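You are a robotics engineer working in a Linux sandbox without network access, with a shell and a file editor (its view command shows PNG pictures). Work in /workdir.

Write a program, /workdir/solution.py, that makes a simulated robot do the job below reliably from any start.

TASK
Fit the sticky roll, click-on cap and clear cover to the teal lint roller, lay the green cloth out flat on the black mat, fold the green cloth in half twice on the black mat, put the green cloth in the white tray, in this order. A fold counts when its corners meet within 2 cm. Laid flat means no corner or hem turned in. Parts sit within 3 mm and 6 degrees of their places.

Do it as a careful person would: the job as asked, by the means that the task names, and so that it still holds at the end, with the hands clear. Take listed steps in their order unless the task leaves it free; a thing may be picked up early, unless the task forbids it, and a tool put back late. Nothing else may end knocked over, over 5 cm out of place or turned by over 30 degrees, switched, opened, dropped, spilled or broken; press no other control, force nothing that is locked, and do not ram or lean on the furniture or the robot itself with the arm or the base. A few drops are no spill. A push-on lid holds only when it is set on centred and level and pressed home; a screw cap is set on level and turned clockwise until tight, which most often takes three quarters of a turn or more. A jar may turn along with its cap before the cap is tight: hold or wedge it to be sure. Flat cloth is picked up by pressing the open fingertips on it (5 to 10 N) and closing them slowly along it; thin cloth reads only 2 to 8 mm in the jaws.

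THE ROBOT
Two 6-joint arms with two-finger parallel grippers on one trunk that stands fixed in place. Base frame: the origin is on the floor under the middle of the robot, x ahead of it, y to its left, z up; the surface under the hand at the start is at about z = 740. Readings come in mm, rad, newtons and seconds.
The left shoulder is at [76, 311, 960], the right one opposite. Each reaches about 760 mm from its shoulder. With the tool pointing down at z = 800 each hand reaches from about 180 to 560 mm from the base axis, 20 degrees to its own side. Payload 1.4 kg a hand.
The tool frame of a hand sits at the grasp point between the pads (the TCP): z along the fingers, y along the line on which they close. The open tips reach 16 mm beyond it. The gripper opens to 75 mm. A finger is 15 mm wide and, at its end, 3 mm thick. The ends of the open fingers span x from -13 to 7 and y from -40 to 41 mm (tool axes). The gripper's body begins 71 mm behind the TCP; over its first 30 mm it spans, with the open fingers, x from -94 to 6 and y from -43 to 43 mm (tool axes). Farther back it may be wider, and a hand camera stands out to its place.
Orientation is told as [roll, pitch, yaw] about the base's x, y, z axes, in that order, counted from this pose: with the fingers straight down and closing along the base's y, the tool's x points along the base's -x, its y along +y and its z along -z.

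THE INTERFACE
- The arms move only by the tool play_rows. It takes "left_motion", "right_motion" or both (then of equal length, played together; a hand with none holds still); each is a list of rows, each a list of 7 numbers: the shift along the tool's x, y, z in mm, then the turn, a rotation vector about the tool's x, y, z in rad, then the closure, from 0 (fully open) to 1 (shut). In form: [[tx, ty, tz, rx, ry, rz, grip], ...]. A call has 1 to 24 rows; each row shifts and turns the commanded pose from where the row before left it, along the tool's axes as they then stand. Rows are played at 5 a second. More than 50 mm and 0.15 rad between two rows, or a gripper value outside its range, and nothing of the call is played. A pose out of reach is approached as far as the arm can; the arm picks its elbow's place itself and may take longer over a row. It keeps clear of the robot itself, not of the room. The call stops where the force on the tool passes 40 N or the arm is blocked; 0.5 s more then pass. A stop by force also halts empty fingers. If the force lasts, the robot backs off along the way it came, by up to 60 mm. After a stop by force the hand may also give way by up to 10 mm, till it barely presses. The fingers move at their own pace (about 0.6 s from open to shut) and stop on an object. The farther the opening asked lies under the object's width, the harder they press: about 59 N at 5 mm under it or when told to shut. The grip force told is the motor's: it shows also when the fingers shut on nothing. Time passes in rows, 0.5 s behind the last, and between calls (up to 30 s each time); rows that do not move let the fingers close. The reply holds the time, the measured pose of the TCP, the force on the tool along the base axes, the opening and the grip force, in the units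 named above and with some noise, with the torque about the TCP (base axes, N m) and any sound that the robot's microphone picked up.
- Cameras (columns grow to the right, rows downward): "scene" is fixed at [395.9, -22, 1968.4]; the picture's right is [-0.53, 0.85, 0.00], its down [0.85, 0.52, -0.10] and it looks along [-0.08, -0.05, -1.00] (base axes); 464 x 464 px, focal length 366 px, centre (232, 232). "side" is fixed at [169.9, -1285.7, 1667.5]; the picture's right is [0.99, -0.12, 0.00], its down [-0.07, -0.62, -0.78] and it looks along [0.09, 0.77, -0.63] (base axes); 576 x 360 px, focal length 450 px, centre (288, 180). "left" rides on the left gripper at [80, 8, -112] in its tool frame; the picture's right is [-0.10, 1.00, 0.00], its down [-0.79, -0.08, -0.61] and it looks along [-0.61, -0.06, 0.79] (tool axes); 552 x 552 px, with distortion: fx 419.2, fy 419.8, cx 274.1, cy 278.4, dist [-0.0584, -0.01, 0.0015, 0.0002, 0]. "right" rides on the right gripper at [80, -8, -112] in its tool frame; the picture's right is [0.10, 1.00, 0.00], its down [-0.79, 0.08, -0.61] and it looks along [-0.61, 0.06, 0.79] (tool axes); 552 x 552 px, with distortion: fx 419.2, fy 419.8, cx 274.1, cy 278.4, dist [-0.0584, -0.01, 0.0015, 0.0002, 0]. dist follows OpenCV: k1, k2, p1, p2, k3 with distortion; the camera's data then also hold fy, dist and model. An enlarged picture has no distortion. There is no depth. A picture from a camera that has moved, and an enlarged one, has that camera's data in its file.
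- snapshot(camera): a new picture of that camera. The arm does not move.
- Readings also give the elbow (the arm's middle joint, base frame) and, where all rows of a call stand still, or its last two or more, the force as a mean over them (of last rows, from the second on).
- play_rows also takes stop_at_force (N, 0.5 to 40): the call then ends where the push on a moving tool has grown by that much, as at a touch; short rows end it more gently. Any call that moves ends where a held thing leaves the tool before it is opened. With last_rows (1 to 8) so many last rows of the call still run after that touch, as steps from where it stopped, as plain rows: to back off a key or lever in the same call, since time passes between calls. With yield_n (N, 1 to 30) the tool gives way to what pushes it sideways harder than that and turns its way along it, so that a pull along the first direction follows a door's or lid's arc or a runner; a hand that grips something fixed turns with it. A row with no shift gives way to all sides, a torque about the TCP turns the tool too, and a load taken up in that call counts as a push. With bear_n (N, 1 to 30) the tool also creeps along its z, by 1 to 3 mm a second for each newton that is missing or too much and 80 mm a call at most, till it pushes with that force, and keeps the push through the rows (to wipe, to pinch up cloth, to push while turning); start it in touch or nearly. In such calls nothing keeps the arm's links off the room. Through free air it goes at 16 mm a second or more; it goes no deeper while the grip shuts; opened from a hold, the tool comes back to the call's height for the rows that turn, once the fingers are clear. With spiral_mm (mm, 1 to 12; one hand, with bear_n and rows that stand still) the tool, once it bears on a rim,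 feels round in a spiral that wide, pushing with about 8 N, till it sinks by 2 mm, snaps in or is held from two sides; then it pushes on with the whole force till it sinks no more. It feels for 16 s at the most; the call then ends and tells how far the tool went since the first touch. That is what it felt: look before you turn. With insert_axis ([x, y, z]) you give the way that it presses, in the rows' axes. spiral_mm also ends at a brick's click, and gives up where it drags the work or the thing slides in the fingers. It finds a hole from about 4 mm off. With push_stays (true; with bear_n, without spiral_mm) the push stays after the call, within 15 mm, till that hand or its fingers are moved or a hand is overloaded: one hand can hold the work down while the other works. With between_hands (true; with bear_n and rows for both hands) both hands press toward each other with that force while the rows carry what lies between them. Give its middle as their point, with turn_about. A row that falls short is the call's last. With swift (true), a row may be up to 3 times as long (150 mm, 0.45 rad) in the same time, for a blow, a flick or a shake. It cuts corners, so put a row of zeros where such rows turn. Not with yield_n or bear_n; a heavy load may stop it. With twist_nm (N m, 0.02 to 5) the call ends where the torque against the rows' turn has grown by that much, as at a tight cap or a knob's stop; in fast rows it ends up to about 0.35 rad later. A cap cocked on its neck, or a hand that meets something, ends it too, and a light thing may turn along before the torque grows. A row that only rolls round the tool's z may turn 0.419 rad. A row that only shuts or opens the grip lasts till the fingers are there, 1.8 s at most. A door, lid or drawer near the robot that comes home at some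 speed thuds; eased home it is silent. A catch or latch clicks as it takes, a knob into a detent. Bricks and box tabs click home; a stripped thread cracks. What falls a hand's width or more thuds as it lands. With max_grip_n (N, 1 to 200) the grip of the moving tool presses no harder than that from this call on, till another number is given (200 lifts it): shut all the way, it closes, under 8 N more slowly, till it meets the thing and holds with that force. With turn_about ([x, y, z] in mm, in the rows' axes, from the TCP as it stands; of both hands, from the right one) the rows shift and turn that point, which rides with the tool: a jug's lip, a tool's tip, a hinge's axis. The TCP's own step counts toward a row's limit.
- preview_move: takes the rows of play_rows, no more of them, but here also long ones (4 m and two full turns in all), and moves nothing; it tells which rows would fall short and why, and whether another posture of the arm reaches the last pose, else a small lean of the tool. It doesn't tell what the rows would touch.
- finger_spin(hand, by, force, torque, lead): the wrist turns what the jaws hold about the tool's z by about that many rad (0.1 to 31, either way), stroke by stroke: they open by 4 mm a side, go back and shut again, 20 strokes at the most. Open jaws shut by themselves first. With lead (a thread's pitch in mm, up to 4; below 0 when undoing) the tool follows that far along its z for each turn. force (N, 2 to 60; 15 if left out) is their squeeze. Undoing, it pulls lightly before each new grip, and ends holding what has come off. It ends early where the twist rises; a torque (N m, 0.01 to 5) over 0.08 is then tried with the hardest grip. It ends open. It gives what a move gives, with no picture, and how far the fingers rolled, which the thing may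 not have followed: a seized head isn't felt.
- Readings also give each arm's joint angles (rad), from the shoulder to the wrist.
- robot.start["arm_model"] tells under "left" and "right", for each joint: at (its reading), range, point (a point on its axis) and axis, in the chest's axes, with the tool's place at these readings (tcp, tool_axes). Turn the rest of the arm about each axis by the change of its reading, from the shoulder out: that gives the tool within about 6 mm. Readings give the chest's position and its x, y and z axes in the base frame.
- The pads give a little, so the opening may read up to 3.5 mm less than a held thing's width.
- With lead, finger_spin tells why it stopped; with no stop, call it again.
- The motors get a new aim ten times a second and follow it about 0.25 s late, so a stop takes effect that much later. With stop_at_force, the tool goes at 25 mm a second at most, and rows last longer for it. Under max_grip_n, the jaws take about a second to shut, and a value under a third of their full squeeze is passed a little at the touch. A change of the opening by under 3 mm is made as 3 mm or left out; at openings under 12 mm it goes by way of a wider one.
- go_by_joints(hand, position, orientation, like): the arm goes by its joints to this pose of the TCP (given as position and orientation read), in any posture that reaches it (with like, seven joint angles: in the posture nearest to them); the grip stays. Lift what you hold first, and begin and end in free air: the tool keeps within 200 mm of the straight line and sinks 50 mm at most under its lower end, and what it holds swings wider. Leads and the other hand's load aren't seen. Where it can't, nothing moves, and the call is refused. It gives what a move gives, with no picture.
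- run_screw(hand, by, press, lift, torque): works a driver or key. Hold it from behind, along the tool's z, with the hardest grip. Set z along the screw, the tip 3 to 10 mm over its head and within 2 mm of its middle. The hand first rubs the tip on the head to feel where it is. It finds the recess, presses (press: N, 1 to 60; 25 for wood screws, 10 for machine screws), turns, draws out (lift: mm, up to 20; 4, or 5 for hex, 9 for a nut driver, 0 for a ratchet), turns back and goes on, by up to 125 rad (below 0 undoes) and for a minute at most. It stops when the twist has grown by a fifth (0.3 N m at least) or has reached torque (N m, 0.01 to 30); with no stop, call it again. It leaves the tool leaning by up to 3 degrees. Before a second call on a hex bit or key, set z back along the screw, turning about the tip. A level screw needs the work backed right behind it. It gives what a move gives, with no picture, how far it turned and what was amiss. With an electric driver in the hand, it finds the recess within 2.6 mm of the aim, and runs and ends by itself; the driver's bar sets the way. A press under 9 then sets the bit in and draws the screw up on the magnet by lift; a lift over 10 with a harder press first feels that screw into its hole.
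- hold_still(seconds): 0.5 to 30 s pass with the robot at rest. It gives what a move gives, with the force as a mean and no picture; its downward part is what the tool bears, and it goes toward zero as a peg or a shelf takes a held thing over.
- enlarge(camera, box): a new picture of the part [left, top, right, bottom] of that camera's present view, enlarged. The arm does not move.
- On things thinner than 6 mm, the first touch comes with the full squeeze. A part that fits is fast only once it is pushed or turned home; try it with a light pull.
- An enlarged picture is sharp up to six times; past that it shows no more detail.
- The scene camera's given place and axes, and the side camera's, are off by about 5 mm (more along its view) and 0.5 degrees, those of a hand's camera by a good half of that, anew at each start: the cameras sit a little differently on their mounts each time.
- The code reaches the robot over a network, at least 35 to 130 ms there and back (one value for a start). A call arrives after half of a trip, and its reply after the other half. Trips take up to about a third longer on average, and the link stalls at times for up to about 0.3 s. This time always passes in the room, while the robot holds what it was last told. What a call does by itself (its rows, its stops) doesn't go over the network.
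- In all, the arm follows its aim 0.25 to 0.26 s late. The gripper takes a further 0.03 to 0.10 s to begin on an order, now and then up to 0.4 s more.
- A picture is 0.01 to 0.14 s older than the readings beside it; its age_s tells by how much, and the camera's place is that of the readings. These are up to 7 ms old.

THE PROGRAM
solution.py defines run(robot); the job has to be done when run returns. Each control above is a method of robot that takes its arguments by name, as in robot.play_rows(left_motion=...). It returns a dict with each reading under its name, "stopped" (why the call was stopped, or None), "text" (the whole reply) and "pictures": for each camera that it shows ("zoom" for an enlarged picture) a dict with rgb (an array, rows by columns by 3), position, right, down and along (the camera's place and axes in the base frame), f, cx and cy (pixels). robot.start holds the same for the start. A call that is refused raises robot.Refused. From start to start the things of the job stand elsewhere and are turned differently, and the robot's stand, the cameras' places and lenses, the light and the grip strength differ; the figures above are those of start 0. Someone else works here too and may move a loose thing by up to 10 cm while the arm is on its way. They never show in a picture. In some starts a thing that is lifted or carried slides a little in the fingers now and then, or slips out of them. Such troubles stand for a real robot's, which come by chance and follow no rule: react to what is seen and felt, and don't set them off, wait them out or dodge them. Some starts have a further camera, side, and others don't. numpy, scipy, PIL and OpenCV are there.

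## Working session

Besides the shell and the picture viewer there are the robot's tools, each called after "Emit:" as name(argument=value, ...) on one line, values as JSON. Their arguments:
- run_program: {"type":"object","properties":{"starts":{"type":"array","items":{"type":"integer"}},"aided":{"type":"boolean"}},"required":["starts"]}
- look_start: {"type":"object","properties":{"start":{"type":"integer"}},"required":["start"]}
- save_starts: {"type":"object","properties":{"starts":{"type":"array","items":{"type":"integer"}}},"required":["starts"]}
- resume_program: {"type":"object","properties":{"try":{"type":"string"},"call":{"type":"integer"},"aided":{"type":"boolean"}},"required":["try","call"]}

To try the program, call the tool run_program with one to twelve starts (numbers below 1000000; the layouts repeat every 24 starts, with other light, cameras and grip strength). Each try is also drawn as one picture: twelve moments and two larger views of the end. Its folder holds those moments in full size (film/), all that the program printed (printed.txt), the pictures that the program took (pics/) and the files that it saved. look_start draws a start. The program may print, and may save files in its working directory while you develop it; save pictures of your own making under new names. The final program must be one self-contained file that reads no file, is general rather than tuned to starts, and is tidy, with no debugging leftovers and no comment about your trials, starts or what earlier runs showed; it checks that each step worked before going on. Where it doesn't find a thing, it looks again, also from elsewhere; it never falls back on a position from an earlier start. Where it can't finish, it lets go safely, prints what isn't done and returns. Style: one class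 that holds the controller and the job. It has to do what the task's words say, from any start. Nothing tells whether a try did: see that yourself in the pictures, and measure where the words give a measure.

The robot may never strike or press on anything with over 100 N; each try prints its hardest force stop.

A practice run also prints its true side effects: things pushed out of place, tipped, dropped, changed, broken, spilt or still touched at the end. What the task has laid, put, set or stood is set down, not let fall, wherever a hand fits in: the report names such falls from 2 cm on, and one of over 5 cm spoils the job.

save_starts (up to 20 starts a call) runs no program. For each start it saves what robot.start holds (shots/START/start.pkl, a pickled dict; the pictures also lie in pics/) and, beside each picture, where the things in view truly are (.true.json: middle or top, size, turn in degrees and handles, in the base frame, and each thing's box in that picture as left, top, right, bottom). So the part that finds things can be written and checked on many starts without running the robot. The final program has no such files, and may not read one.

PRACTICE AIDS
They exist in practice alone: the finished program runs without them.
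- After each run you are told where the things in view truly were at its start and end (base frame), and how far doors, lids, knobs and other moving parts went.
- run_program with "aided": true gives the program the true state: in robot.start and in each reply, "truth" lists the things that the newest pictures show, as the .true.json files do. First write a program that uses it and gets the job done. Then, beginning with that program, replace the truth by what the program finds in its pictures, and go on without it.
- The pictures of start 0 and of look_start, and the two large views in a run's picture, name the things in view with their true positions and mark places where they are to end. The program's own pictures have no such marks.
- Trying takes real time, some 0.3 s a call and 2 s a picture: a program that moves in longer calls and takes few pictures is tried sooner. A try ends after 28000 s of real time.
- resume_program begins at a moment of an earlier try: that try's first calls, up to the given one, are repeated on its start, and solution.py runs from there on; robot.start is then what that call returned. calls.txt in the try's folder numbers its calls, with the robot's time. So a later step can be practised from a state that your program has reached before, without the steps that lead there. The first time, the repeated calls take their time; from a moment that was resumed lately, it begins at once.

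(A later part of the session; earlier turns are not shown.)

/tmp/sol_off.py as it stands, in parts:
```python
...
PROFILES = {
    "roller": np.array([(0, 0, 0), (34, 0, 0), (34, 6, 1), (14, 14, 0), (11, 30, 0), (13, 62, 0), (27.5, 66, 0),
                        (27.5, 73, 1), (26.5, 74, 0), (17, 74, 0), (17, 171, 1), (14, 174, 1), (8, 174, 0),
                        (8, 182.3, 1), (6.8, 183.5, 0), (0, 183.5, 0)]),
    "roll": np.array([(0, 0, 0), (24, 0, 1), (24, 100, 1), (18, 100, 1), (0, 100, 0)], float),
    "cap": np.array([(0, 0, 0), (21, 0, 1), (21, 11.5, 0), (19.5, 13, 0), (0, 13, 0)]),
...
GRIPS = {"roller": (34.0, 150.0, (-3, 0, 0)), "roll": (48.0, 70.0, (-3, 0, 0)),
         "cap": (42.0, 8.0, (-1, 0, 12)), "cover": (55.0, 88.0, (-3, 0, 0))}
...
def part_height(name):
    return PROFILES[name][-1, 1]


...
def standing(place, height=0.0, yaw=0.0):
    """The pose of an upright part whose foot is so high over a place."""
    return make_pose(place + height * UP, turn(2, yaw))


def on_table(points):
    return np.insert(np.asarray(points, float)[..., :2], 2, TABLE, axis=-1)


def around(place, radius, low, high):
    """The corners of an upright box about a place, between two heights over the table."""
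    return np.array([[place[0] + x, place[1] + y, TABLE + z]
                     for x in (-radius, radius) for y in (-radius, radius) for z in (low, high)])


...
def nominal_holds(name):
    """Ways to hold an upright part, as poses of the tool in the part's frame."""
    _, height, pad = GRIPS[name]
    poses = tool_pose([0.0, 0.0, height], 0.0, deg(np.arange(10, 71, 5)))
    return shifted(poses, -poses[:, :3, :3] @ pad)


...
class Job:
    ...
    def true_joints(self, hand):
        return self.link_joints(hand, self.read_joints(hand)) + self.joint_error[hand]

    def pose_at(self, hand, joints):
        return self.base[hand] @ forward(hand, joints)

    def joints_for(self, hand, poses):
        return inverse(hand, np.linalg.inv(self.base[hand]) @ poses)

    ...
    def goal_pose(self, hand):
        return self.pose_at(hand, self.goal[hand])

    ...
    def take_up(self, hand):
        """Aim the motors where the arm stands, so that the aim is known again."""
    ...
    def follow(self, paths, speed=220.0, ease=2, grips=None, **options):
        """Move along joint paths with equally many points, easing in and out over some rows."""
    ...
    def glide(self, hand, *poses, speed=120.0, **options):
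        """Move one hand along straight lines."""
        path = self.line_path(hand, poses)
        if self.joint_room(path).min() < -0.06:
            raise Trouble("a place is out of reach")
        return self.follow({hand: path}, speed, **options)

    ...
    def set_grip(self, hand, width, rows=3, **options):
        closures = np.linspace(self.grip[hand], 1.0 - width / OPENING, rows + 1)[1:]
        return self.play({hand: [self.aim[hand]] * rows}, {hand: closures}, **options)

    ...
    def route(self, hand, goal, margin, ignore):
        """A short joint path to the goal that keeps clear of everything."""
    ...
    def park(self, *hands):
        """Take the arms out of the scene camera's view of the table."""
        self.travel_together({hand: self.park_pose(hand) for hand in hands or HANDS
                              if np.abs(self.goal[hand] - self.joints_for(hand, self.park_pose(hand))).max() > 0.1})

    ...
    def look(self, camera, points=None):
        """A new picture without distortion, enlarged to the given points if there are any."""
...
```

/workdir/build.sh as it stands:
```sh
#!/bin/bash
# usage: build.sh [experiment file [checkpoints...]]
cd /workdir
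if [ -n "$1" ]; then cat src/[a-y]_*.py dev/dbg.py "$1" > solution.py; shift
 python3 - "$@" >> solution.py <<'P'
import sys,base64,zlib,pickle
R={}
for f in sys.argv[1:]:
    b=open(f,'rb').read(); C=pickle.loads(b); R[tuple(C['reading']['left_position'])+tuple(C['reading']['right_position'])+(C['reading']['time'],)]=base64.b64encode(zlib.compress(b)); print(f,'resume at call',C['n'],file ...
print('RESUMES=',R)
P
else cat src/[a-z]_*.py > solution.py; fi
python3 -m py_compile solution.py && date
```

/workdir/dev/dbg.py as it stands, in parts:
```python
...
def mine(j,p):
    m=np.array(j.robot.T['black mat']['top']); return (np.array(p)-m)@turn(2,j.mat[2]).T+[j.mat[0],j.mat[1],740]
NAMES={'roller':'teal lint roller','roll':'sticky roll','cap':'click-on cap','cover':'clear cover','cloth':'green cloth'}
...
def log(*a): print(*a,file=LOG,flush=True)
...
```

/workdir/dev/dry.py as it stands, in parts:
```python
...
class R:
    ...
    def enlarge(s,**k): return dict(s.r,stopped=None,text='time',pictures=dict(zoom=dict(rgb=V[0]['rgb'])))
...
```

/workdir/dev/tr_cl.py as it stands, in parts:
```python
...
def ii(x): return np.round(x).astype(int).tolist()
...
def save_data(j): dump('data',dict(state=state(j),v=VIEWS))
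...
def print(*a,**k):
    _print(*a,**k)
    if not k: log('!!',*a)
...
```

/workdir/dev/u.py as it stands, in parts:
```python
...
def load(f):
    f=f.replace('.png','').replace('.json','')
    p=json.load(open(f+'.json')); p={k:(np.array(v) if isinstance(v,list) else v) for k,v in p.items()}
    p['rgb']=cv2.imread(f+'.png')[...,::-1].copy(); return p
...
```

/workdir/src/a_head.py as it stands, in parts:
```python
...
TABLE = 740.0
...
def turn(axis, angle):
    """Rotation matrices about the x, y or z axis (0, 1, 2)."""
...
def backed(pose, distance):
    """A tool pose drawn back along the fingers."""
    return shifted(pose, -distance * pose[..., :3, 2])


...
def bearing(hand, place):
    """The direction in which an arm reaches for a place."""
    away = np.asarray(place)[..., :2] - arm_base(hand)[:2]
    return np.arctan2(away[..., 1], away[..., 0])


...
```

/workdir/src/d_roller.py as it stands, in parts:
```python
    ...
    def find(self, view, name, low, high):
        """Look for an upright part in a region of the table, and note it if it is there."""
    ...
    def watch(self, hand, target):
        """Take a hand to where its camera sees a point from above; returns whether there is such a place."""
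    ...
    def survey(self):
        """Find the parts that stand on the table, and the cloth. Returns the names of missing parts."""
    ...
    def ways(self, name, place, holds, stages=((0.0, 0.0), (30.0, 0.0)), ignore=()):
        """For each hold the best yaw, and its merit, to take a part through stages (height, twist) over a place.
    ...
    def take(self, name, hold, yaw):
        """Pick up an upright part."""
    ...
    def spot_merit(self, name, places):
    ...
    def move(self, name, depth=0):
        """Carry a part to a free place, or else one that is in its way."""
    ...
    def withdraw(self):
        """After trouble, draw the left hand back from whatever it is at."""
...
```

Emit:
run_program(starts=[105,119,107,112], aided=false)

```text
start 105: the program ran to its end; ended at 475 s after 385 calls; force stops 0; side effects: none; picture: runs/043_start105/film.png
truly, at the start (base frame, mm): teal lint roller middle [675.0, 341.0, 832.0], turned 175.0 degrees; sticky roll middle [513.0, 330.0, 790.0], turned 177.0 degrees; clear cover middle [537.0, 225.0, 800.0], turned -127.0 degrees; click-on cap middle [626.0, 260.0, 746.0], turned -120.0 degrees; green cloth middle [387.0, 342.0, 763.0], its own corners [[299.0, 391.0, 747.0], [380.0, 298.0, 742.0], [321.0, 285.0, 769.0], [482.0, 465.0, 744.0]], 24% lying open; black mat top [525.0, -55.0, 740.0], turned -90.0 degrees; cloth tray top [435.0, -435.0, 744.0], turned -90.0 degrees
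truly, at the end (base frame, mm): teal lint roller middle [365.0, 605.0, 832.0], turned -144.0 degrees; sticky roll middle [520.0, 689.0, 764.0], turned 133.0 degrees; clear cover middle [537.0, 225.0, 800.0], turned -127.0 degrees; click-on cap middle [626.0, 260.0, 746.0], turned -120.0 degrees; green cloth middle [387.0, 342.0, 763.0], its own corners [[299.0, 391.0, 747.0], [380.0, 298.0, 742.0], [321.0, 285.0, 769.0], [482.0, 465.0, 744.0]], 24% lying open; black mat top [525.0, -55.0, 740.0], turned -90.0 degrees; cloth tray top [435.0, -435.0, 744.0], turned -90.0 degrees
Trying again: the left arm was stopped on its way: stopped in row 11 (left hand): the held thing left the tool; the commanded pose is now the measured one
Trying again: the roll slipped out of the fingers
Trying again: the roll is not to be seen
Trying again: the roll is not to be seen
Trying again: the roll is not to be seen
Trying again: the roll is not to be seen
Trying again: the roll is not to be seen
Trying again: the roll is not to be seen
Trying again: the roll is not to be seen
Trying again: the roll is not to be seen
Trying again: the roll is not to be seen
Trying again: the roll is not to be seen
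Trying again: the roll is not to be seen
Trying again: the roll is not to be seen
Trying again: the roll is not to be seen
Giving up: the lint roller could not be put together
Not done: fitting roll, cap and cover to the lint roller; laying the cloth flat, folding it twice and putting it in the tray

start 119: the program ran to its end; ended at 1097 s after 572 calls; force stops 0; side effects: none; picture: runs/043_start119/film.png
truly, at the start (base frame, mm): teal lint roller middle [520.0, 164.0, 832.0], turned 179.0 degrees; sticky roll middle [571.0, 309.0, 790.0], turned 5.0 degrees; clear cover middle [745.0, 131.0, 800.0], turned 163.0 degrees; click-on cap middle [568.0, 239.0, 746.0], turned 3.0 degrees; green cloth middle [377.0, 240.0, 762.0], its own corners [[288.0, 275.0, 742.0], [375.0, 197.0, 742.0], [309.0, 183.0, 761.0], [475.0, 365.0, 745.0]], 23% lying open; black mat top [525.0, -155.0, 740.0], turned -90.0 degrees; cloth tray top [435.0, -535.0, 744.0], turned -90.0 degrees
truly, at the end (base frame, mm): teal lint roller middle [404.0, 564.0, 832.0], turned -127.0 degrees; sticky roll middle [405.0, 565.0, 864.0], turned 65.0 degrees; clear cover middle [406.0, 565.0, 874.0], turned -136.0 degrees; click-on cap middle [404.0, 564.0, 921.0], turned 51.0 degrees; green cloth middle [444.0, -544.0, 756.0], its own corners [[363.0, -619.0, 752.0], [358.0, -613.0, 757.0], [365.0, -614.0, 746.0], [369.0, -617.0, 749.0]], 26% lying open; black mat top [525.0, -155.0, 740.0], turned -90.0 degrees; cloth tray top [435.0, -535.0, 744.0], turned -90.0 degrees; white tray middle [435.0, -535.0, 752.0], turned -90.0 degrees
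Trying again: the fingers missed the cloth
Trying again: the corners do not meet after the second fold
Trying again: the cloth could not be carried: stopped in row 10 (right hand): the held thing left the tool; the commanded pose is now the measured one
Trying again: the corners do not meet after the first fold
Trying again: the corners do not meet after the first fold
The job is done.

start 107: the program ran to its end; ended at 529 s after 316 calls; force stops 1, the hardest at 40 N; side effects: none; picture: runs/043_start107/film.png
truly, at the start (base frame, mm): teal lint roller middle [491.0, 156.0, 832.0], turned -5.0 degrees; sticky roll middle [377.0, 161.0, 790.0], turned -8.0 degrees; clear cover middle [666.0, 254.0, 800.0], turned -137.0 degrees; click-on cap middle [565.0, 199.0, 746.0], turned 2.0 degrees; green cloth middle [288.0, 289.0, 765.0], its own corners [[205.0, 331.0, 756.0], [280.0, 254.0, 742.0], [219.0, 246.0, 770.0], [374.0, 415.0, 743.0]], 22% lying open; black mat top [425.0, -105.0, 740.0], turned -90.0 degrees; cloth tray top [335.0, -485.0, 744.0], turned -90.0 degrees
truly, at the end (base frame, mm): teal lint roller middle [402.0, 574.0, 832.0], turned 52.0 degrees; sticky roll middle [402.0, 575.0, 864.0], turned 74.0 degrees; clear cover middle [402.0, 575.0, 874.0], turned -75.0 degrees; click-on cap middle [402.0, 574.0, 921.0], turned 55.0 degrees; green cloth middle [327.0, -484.0, 756.0], its own corners [[246.0, -555.0, 754.0], [256.0, -556.0, 746.0], [259.0, -564.0, 749.0], [250.0, -560.0, 748.0]], 25% lying open; black mat top [425.0, -105.0, 740.0], turned -90.0 degrees; cloth tray top [335.0, -485.0, 744.0], turned -90.0 degrees; white tray middle [335.0, -485.0, 752.0], turned -90.0 degrees
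The job is done.

start 112: the program ran to its end; ended at 534 s after 303 calls; force stops 0; side effects: none; picture: runs/043_start112/film.png
truly, at the start (base frame, mm): teal lint roller middle [488.0, 141.0, 832.0], turned 3.0 degrees; sticky roll middle [657.0, 150.0, 790.0], turned -42.0 degrees; clear cover middle [671.0, 281.0, 800.0], turned -137.0 degrees; click-on cap middle [501.0, 391.0, 746.0], turned -118.0 degrees; green cloth middle [338.0, 241.0, 763.0], its own corners [[244.0, 267.0, 742.0], [339.0, 197.0, 741.0], [275.0, 181.0, 763.0], [412.0, 377.0, 744.0]], 23% lying open; black mat top [475.0, -155.0, 740.0], turned -90.0 degrees; cloth tray top [385.0, -535.0, 744.0], turned -90.0 degrees
truly, at the end (base frame, mm): teal lint roller middle [380.0, 613.0, 832.0], turned 70.0 degrees; sticky roll middle [380.0, 613.0, 864.0], turned 35.0 degrees; clear cover middle [381.0, 613.0, 874.0], turned -72.0 degrees; click-on cap middle [380.0, 613.0, 921.0], turned -82.0 degrees; green cloth middle [388.0, -536.0, 754.0], its own corners [[311.0, -609.0, 758.0], [311.0, -608.0, 750.0], [309.0, -605.0, 746.0], [303.0, -600.0, 756.0]], 26% lying open; black mat top [475.0, -155.0, 740.0], turned -90.0 degrees; cloth tray top [385.0, -535.0, 744.0], turned -90.0 degrees; white tray middle [385.0, -535.0, 752.0], turned -90.0 degrees
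The job is done.
```

View /workdir/runs/043_start105/film.png

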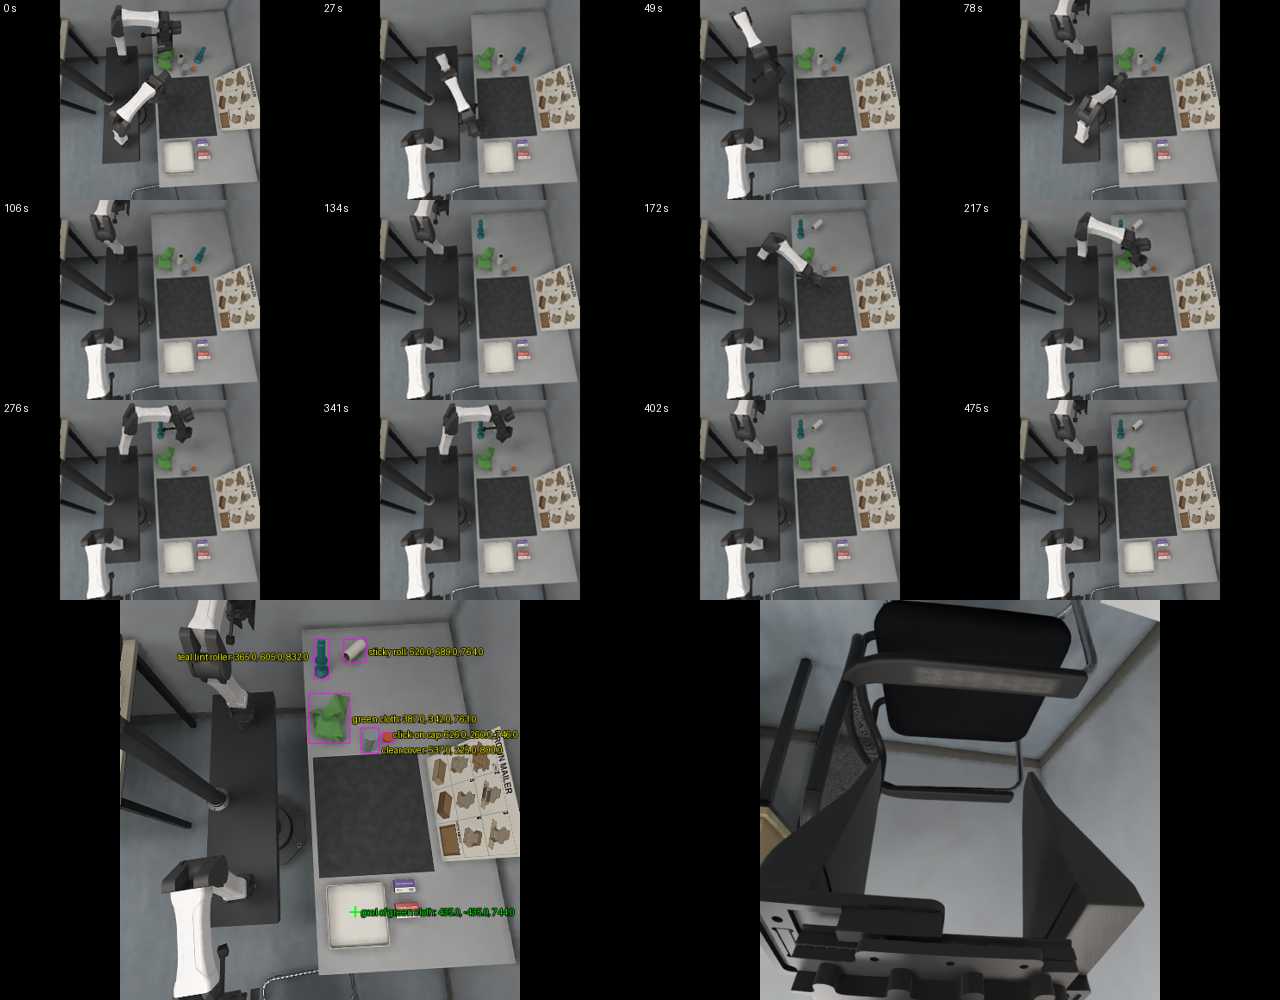

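```bash
cd /workdir && cp solution.py dev/final_v1.py && sed -n 55,110p runs/043_start105/calls.txt | cut -c1-200 | paste - - - ; ls runs/043_start105/pics | head -80 | paste - - - - - -; grep -h "left the tool" runs/*/log.txt runs/*/printed.txt | cut -c1-200 | wc -l; grep -l "left the tool" runs/*/log.txt runs/*/printed.txt
```

```text
55 93.7 s enlarge	56 97.0 s play_rows	57 99.9 s play_rows
58 106.0 s enlarge	59 109.6 s play_rows	60 113.6 s play_rows
61 113.7 s enlarge	62 116.0 s play_rows	63 119.1 s play_rows
64 120.1 s play_rows	65 121.5 s play_rows	66 124.5 s play_rows
67 124.6 s enlarge	68 127.2 s play_rows	69 128.6 s play_rows
70 129.8 s play_rows	71 131.8 s play_rows	72 134.0 s play_rows
73 134.2 s enlarge	74 137.9 s play_rows	75 141.3 s play_rows
76 141.4 s enlarge	77 143.5 s play_rows	78 146.3 s play_rows
79 147.3 s play_rows	80 148.8 s play_rows	81 157.9 s play_rows
82 158.7 s go_by_joints	83 161.5 s play_rows	84 161.6 s enlarge
85 171.6 s play_rows	86 171.7 s enlarge	87 176.4 s play_rows
88 176.5 s enlarge	89 178.5 s enlarge	90 179.2 s enlarge
91 179.3 s enlarge	92 179.7 s enlarge	93 179.9 s enlarge
94 180.7 s enlarge	95 184.7 s play_rows	96 184.7 s enlarge
97 185.0 s enlarge	98 185.4 s enlarge	99 187.4 s play_rows
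100 187.5 s enlarge	101 189.6 s play_rows	102 189.7 s enlarge
103 193.1 s play_rows	104 193.2 s enlarge	105 193.5 s enlarge
106 193.8 s enlarge	107 194.2 s enlarge	108 198.7 s play_rows
109 198.8 s enlarge	110 200.1 s enlarge	
000_left.json	000_left.png	000_right.json	000_right.png	000_scene.json	000_scene.png
000_side.json	000_side.png	005_zoom.json	005_zoom.png	006_zoom.json	006_zoom.png
007_zoom.json	007_zoom.png	010_zoom.json	010_zoom.png	012_zoom.json	012_zoom.png
015_zoom.json	015_zoom.png	018_zoom.json	018_zoom.png	020_zoom.json	020_zoom.png
022_zoom.json	022_zoom.png	025_zoom.json	025_zoom.png	027_zoom.json	027_zoom.png
030_zoom.json	030_zoom.png	032_zoom.json	032_zoom.png	034_zoom.json	034_zoom.png
037_zoom.json	037_zoom.png	041_zoom.json	041_zoom.png	043_zoom.json	043_zoom.png
046_zoom.json	046_zoom.png	048_zoom.json	048_zoom.png	051_zoom.json	051_zoom.png
053_zoom.json	053_zoom.png	056_zoom.json	056_zoom.png	058_zoom.json	058_zoom.png
061_zoom.json	061_zoom.png	063_zoom.json	063_zoom.png	065_zoom.json	065_zoom.png
068_zoom.json	068_zoom.png	072_zoom.json	072_zoom.png	077_zoom.json	077_zoom.png
084_zoom.json	084_zoom.png	092_zoom.json	092_zoom.png	096_zoom.json	096_zoom.png
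105_zoom.json	105_zoom.png	108_zoom.json	108_zoom.png	110_zoom.json	110_zoom.png
111_zoom.json	111_zoom.png				
12
runs/019_start2/log.txt
runs/020_start0/log.txt
runs/029_start1/log.txt
runs/031_start1/log.txt
runs/032_start1/log.txt
runs/034_start6/log.txt
runs/019_start2/printed.txt
runs/034_start6/printed.txt
runs/043_start105/printed.txt
runs/043_start119/printed.txt
```

```bash
cd /workdir && grep -B6 -A3 "left the tool" runs/019_start2/log.txt | cut -c1-260; echo ------; grep -B8 -A3 "left the tool" runs/020_start0/log.txt | cut -c1-260; for r in 029_start1 031_start1 032_start1 034_start6; do echo ---- $r; grep -B2 "left the tool" runs/$r/log.txt | cut -c1-220; done; echo; grep -h -A1 "took" runs/040*/log.txt | cut -c1-150 | head -50
```

```text
#6 t=10 survey missing [] {'roller': array([478., 193., 740.]), 'roll': array([585., 215., 740.]), 'cap': array([673., 169., 740.]), 'cover': array([506., 303., 740.])}
checkpoint cal at call 59
#60 t=113 survey missing [] {'roller': array([491., 199., 740.]), 'roll': array([599., 221., 740.]), 'cap': array([687., 176., 740.]), 'cover': array([520., 309., 740.])}
#63 t=127 measure left roller [490.8 199.1 739.7] 0.84 [-1.7  0.1]
#67 t=135 took roller 33.5 hold u,y,v [ -3.6   0.  146. ] tilt 24.9 roll 0.0
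  #68 play_rows t=144.8: heard: thud | stopped in row 15 (left hand): the held thing left the tool; the commanded pose is now the measured one
#69 t=146 withdraw
#71 t=148 measure scene cover [519.8 309.2 740. ] 0.56 [-0.3 -0.6]
#72 t=148 survey missing [] {'roll': array([599., 221., 740.]), 'cap': array([687., 176., 740.]), 'cover': array([520., 310., 740.])}
------
#217 t=325 cloth area 22571 [[234, 200, 747], [325, 122, 741], [271, 92, 776], [424, 289, 746]] {'top_z': 803.0, 'lies_open': 0.23}
  #221 play_rows t=338.8: stopped in row 10 (left hand): the held thing left the tool; the commanded pose is now the measured one
#222 t=340 pinched [('left', 9.5, array([399.7, 275.6, 741.6]), array([-0.3, -0.4,  1.6]), array([-3.3,  7.7]))]
#224 t=345 hang [[434, -195, 884], [360, -263, 742], [443, -278, 883], [421, -246, 1142]] {'top_z': 1157.0, 'lies_open': 0.16}
#230 t=357 cloth area 60565 [[458, 30, 742], [339, -231, 742], [415, 18, 742], [394, 200, 742]] {'top_z': 782.0, 'lies_open': 0.62}
checkpoint c0 at call 230
[(np.float64(0.71), 227), (np.float64(0.42), 224), (np.float64(0.36), 192), (np.float64(0.0), 222)]
  option [390.9 175.3] [493.6  36.8] -36.576827060940055 0.34906585039886595
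  #237 play_rows t=384.5: stopped in row 10 (left hand): the held thing left the tool; the commanded pose is now the measured one
#239 t=386 pinched [('left', 8.7, array([392.4, 170.6, 741.5]), array([0.2, 0.2, 2. ]), array([36.9,  7.7])), ('right', 8.0, array([497.4,  36.3, 744.8]), array([-0.2,  0. ,  1.5]), array([36.4, 16.5]))]
#241 t=390 hang2 [[680, 23, 812], [491, -105, 742], [655, -78, 790], [634, -38, 1071]] {'top_z': 1080.0, 'lies_open': 0.22}
#241 t=390 [(3.0, array([-5. ,  2.2, -3.2])), (0.0, array([-2.4, -1.4, -1.8]))]
---- 029_start1
#440 t=703 r=981 right 28 0 7 w 3.1 2.8 top 756 F 9 z 741.3 off -0.2 hand 2 drag [-10, -9, -1, 1] slope -0.002 0.004
#449 t=714 r=1003 right 28 0 12 w 2.5 2.5 top 758 F 13 z 740.6 off -2.7 hand 2 drag [-3, -6, -10, -13] slope -0.005 0.001
  #456 play_rows t=723.5: stopped in row 3 (right hand): the held thing left the tool; the commanded pose is now the measured one
---- 031_start1
#356 t=607 r=264 1 40 5.0 11.5 1 w 7.6 6.7 top 764 F 14 z 739.2 off 8.9 hand 4 drag [-7, -9, -9, -11] dz 5.0
#365 t=620 r=285 -1 40 5.0 11.5 1 w 4.2 4.2 top 764 F 14 z 742.0 off -0.7 hand 5 drag [-11, -10, -11, -11] dz 4.8
  #372 play_rows t=630.4: stopped in row 4 (right hand): the held thing left the tool; the commanded pose is now the measured one
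---- 032_start1
#344 t=597 r=288 SEE A=49.0 sides [318, 156, 313, 155] stray 6.3 [[265, -138, 742], [257, -140, 750], [273, 176, 745], [277, 179, 742]] open 0.5 top 765
#356 t=618 r=326 1 (44, 14, 3.5, 'roll') 0 w 3.1 3.1 z [5, 59] hand -1 drag [22, 6, -10, -18]
  #362 play_rows t=627.6: stopped in row 6 (right hand): the held thing left the tool; the commanded pose is now the measured one
---- 034_start6
#212 t=328 r=387 SEE A=21.5 sides [245, 171, 229, 38] stray 57.9 [[248, 376, 742], [331, 302, 742], [261, 302, 756], [431, 456, 745]] open 0.22 top 803
#218 t=342 r=411  pinch ['draw_out'] [('l', 2.3, [405, 442, 740], [22, 4])] [[248, 376, 742], [332, 302, 742], [264, 301, 757], [426, 466, 743]] open 0.21 top 804
  #219 play_rows t=344.0: stopped in row 7 (left hand): the held thing left the tool; the commanded pose is now the measured one
!! Trouble: the cloth could not be carried: stopped in row 7 (left hand): the held thing left the tool; the commanded pose is now the measured one

#65 t=123 r=139 took roller 33.6 hold u,y,v [ -2.9   0.  145.8] tilt 24.9 roll 0.0
#67 t=133 r=158 inspect hold u,y,v [ -3.1  -0.1 146. ] tilt 25.2 roll 0.1
--
#81 t=159 r=182 took roll 45.8 hold u,y,v [-2.2  0.  68.6] tilt 25.2 roll 0.0
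#83 t=169 r=202 inspect hold u,y,v [-3.8 -0.1 69.1] tilt 25.4 roll -0.2
--
#121 t=216 r=258 took cap 40.9 hold u,y,v [-7.5  0.  16. ] tilt 39.9 roll 0.0
#123 t=224 r=274 inspect hold u,y,v [-7.5 -0.  16.3] tilt 39.9 roll -0.1
--
#151 t=257 r=313 took cover 52.8 hold u,y,v [-0.7  0.  86.2] tilt 25.2 roll 0.0
#153 t=267 r=332 inspect hold u,y,v [-1.3 -0.1 86.7] tilt 24.9 roll -0.4
--
#64 t=124 r=136 took roller 33.5 hold u,y,v [ -4.2   0.  145.9] tilt 24.8 roll 0.0
#66 t=135 r=156 inspect hold u,y,v [ -4.5   0.1 146. ] tilt 25.0 roll -0.4
--
#79 t=159 r=180 took roll 45.9 hold u,y,v [-2.8  0.  67.8] tilt 34.9 roll 0.0
#81 t=170 r=201 inspect hold u,y,v [-2.3  0.1 68.1] tilt 35.1 roll -0.0
--
#118 t=215 r=252 took cap 41.2 hold u,y,v [-5.3  0.  17.7] tilt 24.6 roll 0.0
#120 t=218 r=257 inspect hold u,y,v [-4.9  0.  18.5] tilt 24.8 roll -0.1
--
#149 t=255 r=301 took cover 53.0 hold u,y,v [-1.2  0.  84.9] tilt 30.3 roll 0.0
#151 t=258 r=307 inspect hold u,y,v [-1.2  0.  85.6] tilt 30.0 roll -0.5
--
#67 t=120 r=130 took roller 33.7 hold u,y,v [ -3.2   0.  147.3] tilt 24.6 roll 0.0
#69 t=130 r=148 inspect hold u,y,v [ -3.3   0.1 147.1] tilt 24.7 roll -0.8
--
#83 t=157 r=173 took roll 46.2 hold u,y,v [-2.   0.  69.3] tilt 44.8 roll 0.0
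#85 t=161 r=178 inspect hold u,y,v [-1.8  0.1 70.2] tilt 45.0 roll -0.3
--
#122 t=206 r=229 took cap 41.6 hold u,y,v [-3.7  0.  19. ] tilt 25.2 roll 0.0
#124 t=213 r=240 inspect hold u,y,v [-2.5  0.  23. ] tilt 25.6 roll -0.1
--
#152 t=247 r=281 took cover 53.5 hold u,y,v [-1.7  0.  86.8] tilt 24.9 roll 0.0
#154 t=257 r=300 inspect hold u,y,v [-2.5  0.1 87.4] tilt 24.5 roll -0.2
--
#67 t=132 r=146 took roller 33.4 hold u,y,v [ -4.3   0.  148.7] tilt 24.5 roll 0.0
#69 t=135 r=150 inspect hold u,y,v [ -5.    0.2 149.1] tilt 24.7 roll 0.2
--
#83 t=161 r=177 took roll 45.8 hold u,y,v [-4.   0.  66.7] tilt 24.2 roll 0.0
#85 t=164 r=183 inspect hold u,y,v [-5.   0.1 67.7] tilt 24.6 roll -0.0
--
#121 t=208 r=236 took cap 40.5 hold u,y,v [-5.6  0.  18. ] tilt 35.2 roll 0.0
#123 t=212 r=240 inspect hold u,y,v [-5.3  0.2 20.3] tilt 36.7 roll 0.0
--
#151 t=246 r=281 took cover 53.8 hold u,y,v [-4.2  0.  82. ] tilt 34.8 roll 0.0
#153 t=249 r=287 inspect hold u,y,v [-3.3  0.1 82.2] tilt 35.4 roll 0.1
--
#66 t=121 r=136 took roller 33.4 hold u,y,v [ -1.8   0.  146.8] tilt 25.0 roll 0.0
#68 t=133 r=159 inspect hold u,y,v [ -5.6   0.2 146.7] tilt 36.0 roll -0.2
```

```bash
cd /workdir && python3 - <<'P'
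import pickle
D=pickle.load(open('runs/019_start2/data.pkl','rb'))
for v in D['v'][-2:]:
    print(v['tag'])
    for k,t in v['truth'].items(): print('  ',t)
P
cat dev/off.py; cat dev/seq.py
```

```text
272 survey
   {'name': 'teal lint roller', 'centre': [552.0, 564.0, 766.0], 'size': [68.0, 68.0, 184.0], 'yaw': 117.0, 'tilt': 95, 'foot_top_z': [710.0, 822.0]}
   {'name': 'sticky roll', 'centre': [593.0, 225.0, 790.0], 'size': [48.0, 48.0, 100.0], 'yaw': -106.0, 'tilt': 0, 'foot_top_z': [740.0, 840.0]}
   {'name': 'clear cover', 'centre': [513.0, 314.0, 800.0], 'size': [55.0, 55.0, 120.0], 'yaw': -78.0, 'tilt': 0, 'foot_top_z': [740.0, 860.0]}
   {'name': 'click-on cap', 'centre': [681.0, 181.0, 746.0], 'size': [42.0, 42.0, 13.0], 'yaw': -32.0, 'tilt': 0, 'foot_top_z': [740.0, 753.0]}
   {'name': 'green cloth', 'centre': [346.0, 246.0, 764.0], 'corners': [[401.0, 166.0, 764.0], [433.0, 372.0, 745.0], [271.0, 288.0, 745.0], [277.0, 197.0, 757.0]], 'top_z': 804.0, 'own_corners': [[261.0, 278.0, 743.0], [341.0, 206.0, 741.0], [277.0, 197.0, 757.0], [433.0, 372.0, 745.0]], 'lies_open': 0.22}
   {'name': 'black mat', 'top': [475.0, -105.0, 740.0], 'size': [490.0, 440.0], 'yaw': -90.0}
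   {'name': 'cloth tray', 'top': [385.0, -485.0, 744.0], 'size': [209.0, 209.0], 'yaw': -90.0}
   {'name': 'white tray', 'centre': [385.0, -485.0, 752.0], 'size': [215.0, 215.0, 25.0], 'yaw': -90.0, 'tilt': 0, 'foot_top_z': [740.0, 765.0]}
   {'name': 'mailer leaflet', 'centre': [824.0, -105.0, 873.0], 'size': [420.0, 193.0, 265.0], 'yaw': -90.0, 'tilt': 0, 'foot_top_z': [740.0, 1005.0]}
   {'name': 'upholstery soap pack', 'centre': [570.0, -395.0, 749.0], 'size': [75.0, 45.0, 18.0], 'yaw': 0.0, 'tilt': 0, 'foot_top_z': [740.0, 758.0]}
   {'name': 'chair glide pack', 'centre': [570.0, -480.0, 749.0], 'size': [85.0, 50.0, 19.0], 'yaw': 0.0, 'tilt': 0, 'foot_top_z': [740.0, 759.0]}
274 survey
   {'name': 'teal lint roller', 'centre': [552.0, 564.0, 766.0], 'size': [68.0, 68.0, 184.0], 'yaw': 117.0, 'tilt': 95, 'foot_top_z': [710.0, 822.0]}
   {'name': 'sticky roll', 'centre': [593.0, 225.0, 790.0], 'size': [48.0, 48.0, 100.0], 'yaw': -106.0, 'tilt': 0, 'foot_top_z': [740.0, 840.0]}
   {'name': 'clear cover', 'centre': [513.0, 314.0, 800.0], 'size': [55.0, 55.0, 120.0], 'yaw': -78.0, 'tilt': 0, 'foot_top_z': [740.0, 860.0]}
   {'name': 'click-on cap', 'centre': [681.0, 181.0, 746.0], 'size': [42.0, 42.0, 13.0], 'yaw': -32.0, 'tilt': 0, 'foot_top_z': [740.0, 753.0]}
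   {'name': 'green cloth', 'centre': [346.0, 246.0, 764.0], 'corners': [[401.0, 166.0, 764.0], [433.0, 372.0, 745.0], [271.0, 288.0, 745.0], [277.0, 197.0, 757.0]], 'top_z': 804.0, 'own_corners': [[261.0, 278.0, 743.0], [341.0, 206.0, 741.0], [277.0, 197.0, 757.0], [433.0, 372.0, 745.0]], 'lies_open': 0.22}
   {'name': 'black mat', 'top': [475.0, -105.0, 740.0], 'size': [490.0, 440.0], 'yaw': -90.0}
   {'name': 'cloth tray', 'top': [385.0, -485.0, 744.0], 'size': [209.0, 209.0], 'yaw': -90.0}
   {'name': 'white tray', 'centre': [385.0, -485.0, 752.0], 'size': [215.0, 215.0, 25.0], 'yaw': -90.0, 'tilt': 0, 'foot_top_z': [740.0, 765.0]}
   {'name': 'mailer leaflet', 'centre': [824.0, -105.0, 873.0], 'size': [420.0, 193.0, 265.0], 'yaw': -90.0, 'tilt': 0, 'foot_top_z': [740.0, 1005.0]}
   {'name': 'upholstery soap pack', 'centre': [570.0, -395.0, 749.0], 'size': [75.0, 45.0, 18.0], 'yaw': 0.0, 'tilt': 0, 'foot_top_z': [740.0, 758.0]}
   {'name': 'chair glide pack', 'centre': [570.0, -480.0, 749.0], 'size': [85.0, 50.0, 19.0], 'yaw': 0.0, 'tilt': 0, 'foot_top_z': [740.0, 759.0]}
import sys,glob,pickle,types,time
from u import tile,save
src=''.join(open(f).read() for f in sorted(glob.glob('/workdir/src/[a-y]_*.py')))
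open('/tmp/sol_off.py','w').write(src); exec(compile(src,'/tmp/sol_off.py','exec'))
np.set_printoptions(precision=2,suppress=True,linewidth=200)
def offline(D,s):
    r=types.SimpleNamespace(start=pickle.load(open(f'/workdir/shots/{s%24}/start.pkl','rb')))
    j=Job(r); j.__dict__.update(D['state']); return j
def runs(pat): return [(int(f.split('start')[1].split('/')[0]),f) for f in sorted(glob.glob('/workdir/runs/'+pat))]
def mark(im,px,c,r=1,k=1):
    for q in np.reshape(px,(-1,2)):
        if np.isfinite(q).all() and abs(q).max()<5000: cv2.circle(im,(int(q[0]*k),int(q[1]*k)),r,c,-1)
NAMES={'roller':'teal lint roller','roll':'sticky roll','cap':'click-on cap','cover':'clear cover'}
def tomine(j,T,p):
    m=np.array(T['black mat']['top']); return (np.array(p)-m)@turn(2,j.mat[2]).T+[j.mat[0],j.mat[1],740]
def overlay(v,items,k=1,gain=1.4):
    im=cv2.resize(np.clip(v['rgb']*gain,0,255).astype(np.uint8),None,fx=k,fy=k)
    for g,p,*b in items: mark(im,project(v,transform(p,seen_outline(v,g,p,*b)[0])),(255,0,0),1,k)
    return im if v['camera']=='scene' else im[::-1,::-1].copy()
"""sequence of see_cloth views. usage: seq.py run cols first last"""
from cl_view import *
for s,f in runs(sys.argv[1]+'/data.pkl'):
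    D=pickle.load(open(f,'rb')); j=offline(D,s); ims=[]
    for v in D['v']:
        if v['camera']=='scene' and 'pose' in v and 'see_cloth' in v['tag'] and int(sys.argv[3])<=int(v['tag'].split()[0])<=int(sys.argv[4]):
            o=cloth_outline(v,j.mat[:2]+TABLE_LOW,j.mat[:2]+TABLE_HIGH); v['tag']=v['tag'].split()[0]
            ims.append(draw(j,v,low=(o.min(0)+o.max(0))/2-[215,280],size=(430,560),step=1.7))
    tile('dev/t.png',ims,int(sys.argv[2]))
```

```bash
cd /workdir && cat > dev/e6.py <<'P'
def drop_on_way(j,name,pose,speed,frac):
    path=j.route('left',j.joints_for('left',pose),20.0,())
    play=j.play
    def dropping(aims,grips=None,**k):
        n=len(aims['left']); at=max(1,int(frac*n)); P=j.pose_at('left',aims['left'][at])@np.linalg.inv(j.hold)
        j.dropped=(P[:3,3],at,n)
        m=min(n,at+3)
        return play({'left':aims['left'][:m]},{'left':[1.0]*at+[1-(GRIPS[name][0]+14)/75]*(m-at)})
    j.play=dropping
    try: j.follow({'left':path},speed)
    finally: del j.play
    j.goal['left']=j.true_joints('left'); j.take_up('left')
    j.held=None; j.load['left']=np.zeros((0,4)); j.robot.hold_still(seconds=3)
    j.set_grip('left',75,max_grip_n=200)
    j.glide('left',backed(j.goal_pose('left'),60))
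    j.obstacles['x']=[(550.,300.,900.,TABLE+75)]
    j.park(); j.stack=['dropped',name]
    for off in ([90,480],[0,0]): j.look('scene',around(j.mat[:2]+off,310.,0.,100.))
    j.robot.enlarge(camera='scene',box=[0,0,464,464])
    t=j.robot.T[NAMES[name]]; c=mine(j,t['centre'])
    log('DROP',name,speed,'from',ii(j.dropped[0]),j.dropped[1:],'to',ii(c),'tilt',t['tilt'],'moved',ii(np.linalg.norm(c[:2]-j.dropped[0][:2])),'radial',ii(np.linalg.norm(c[:2]-[60,300])),[(n,j.robot.T[NAMES[n]]['tilt']) for n in PROFILES])
    j.look('scene',around(c,110.,0.,60.))
    try:
        if j.watch('left',c): j.look('left')
    except Trouble as e: log(e)
    del j.obstacles['x']; j.obstacles['fallen '+name]=[(c[0],c[1],part_height(name)/2+15,TABLE+70 if t['tilt']>20 else TABLE+part_height(name))]
    j.park(); j.stack=[]; save_data(j)
@guarded
def run(j):
    rng=np.random.default_rng(int(abs(j.mat[0])*1000)); speed=220.0 if rng.random()<.5 else 110.0
    j.survey()
    if j.spot_merit("roller", j.places["roller"][None])[0]==0: j.move('roller')
    def grab(name):
        holds=nominal_holds(name)[:9]; yaws,m=j.ways(name,j.places[name],holds)
        if m.max()==0: log('no way',name); return False
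        b=np.argmax((m-0.08*np.abs(np.arange(9)-3))*(m>0)); j.take(name,holds[b],yaws[b]); return True
    for name in ('roll','cover','cap','roller'):
        try:
            if j.robot.T[NAMES[name]]['tilt']>5: continue
            v=j.look('scene',around(j.places[name],100.,0.,100.)); j.find(v,name,j.places[name][:2]-120,j.places[name][:2]+120)
            R=j.places['roller']
            if not grab(name): continue
            if name=='roller': tgt=standing(on_table([480,100]),30.,bearing('left',[480,100]))
            else: y=bearing('left',R); tgt=standing(R+turn(2,y)@[-45,-70,206],0,y)
            drop_on_way(j,name,tgt@j.hold,speed,rng.uniform(.25,.85))
        except Trouble as e: log('trouble',name,e); j.withdraw(); j.park()
P
cat dev/tr_asm.py dev/tr_cl.py dev/e6.py > dev/exp_c.py; ./build.sh dev/exp_c.py
```

```text
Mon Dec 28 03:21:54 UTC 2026
```

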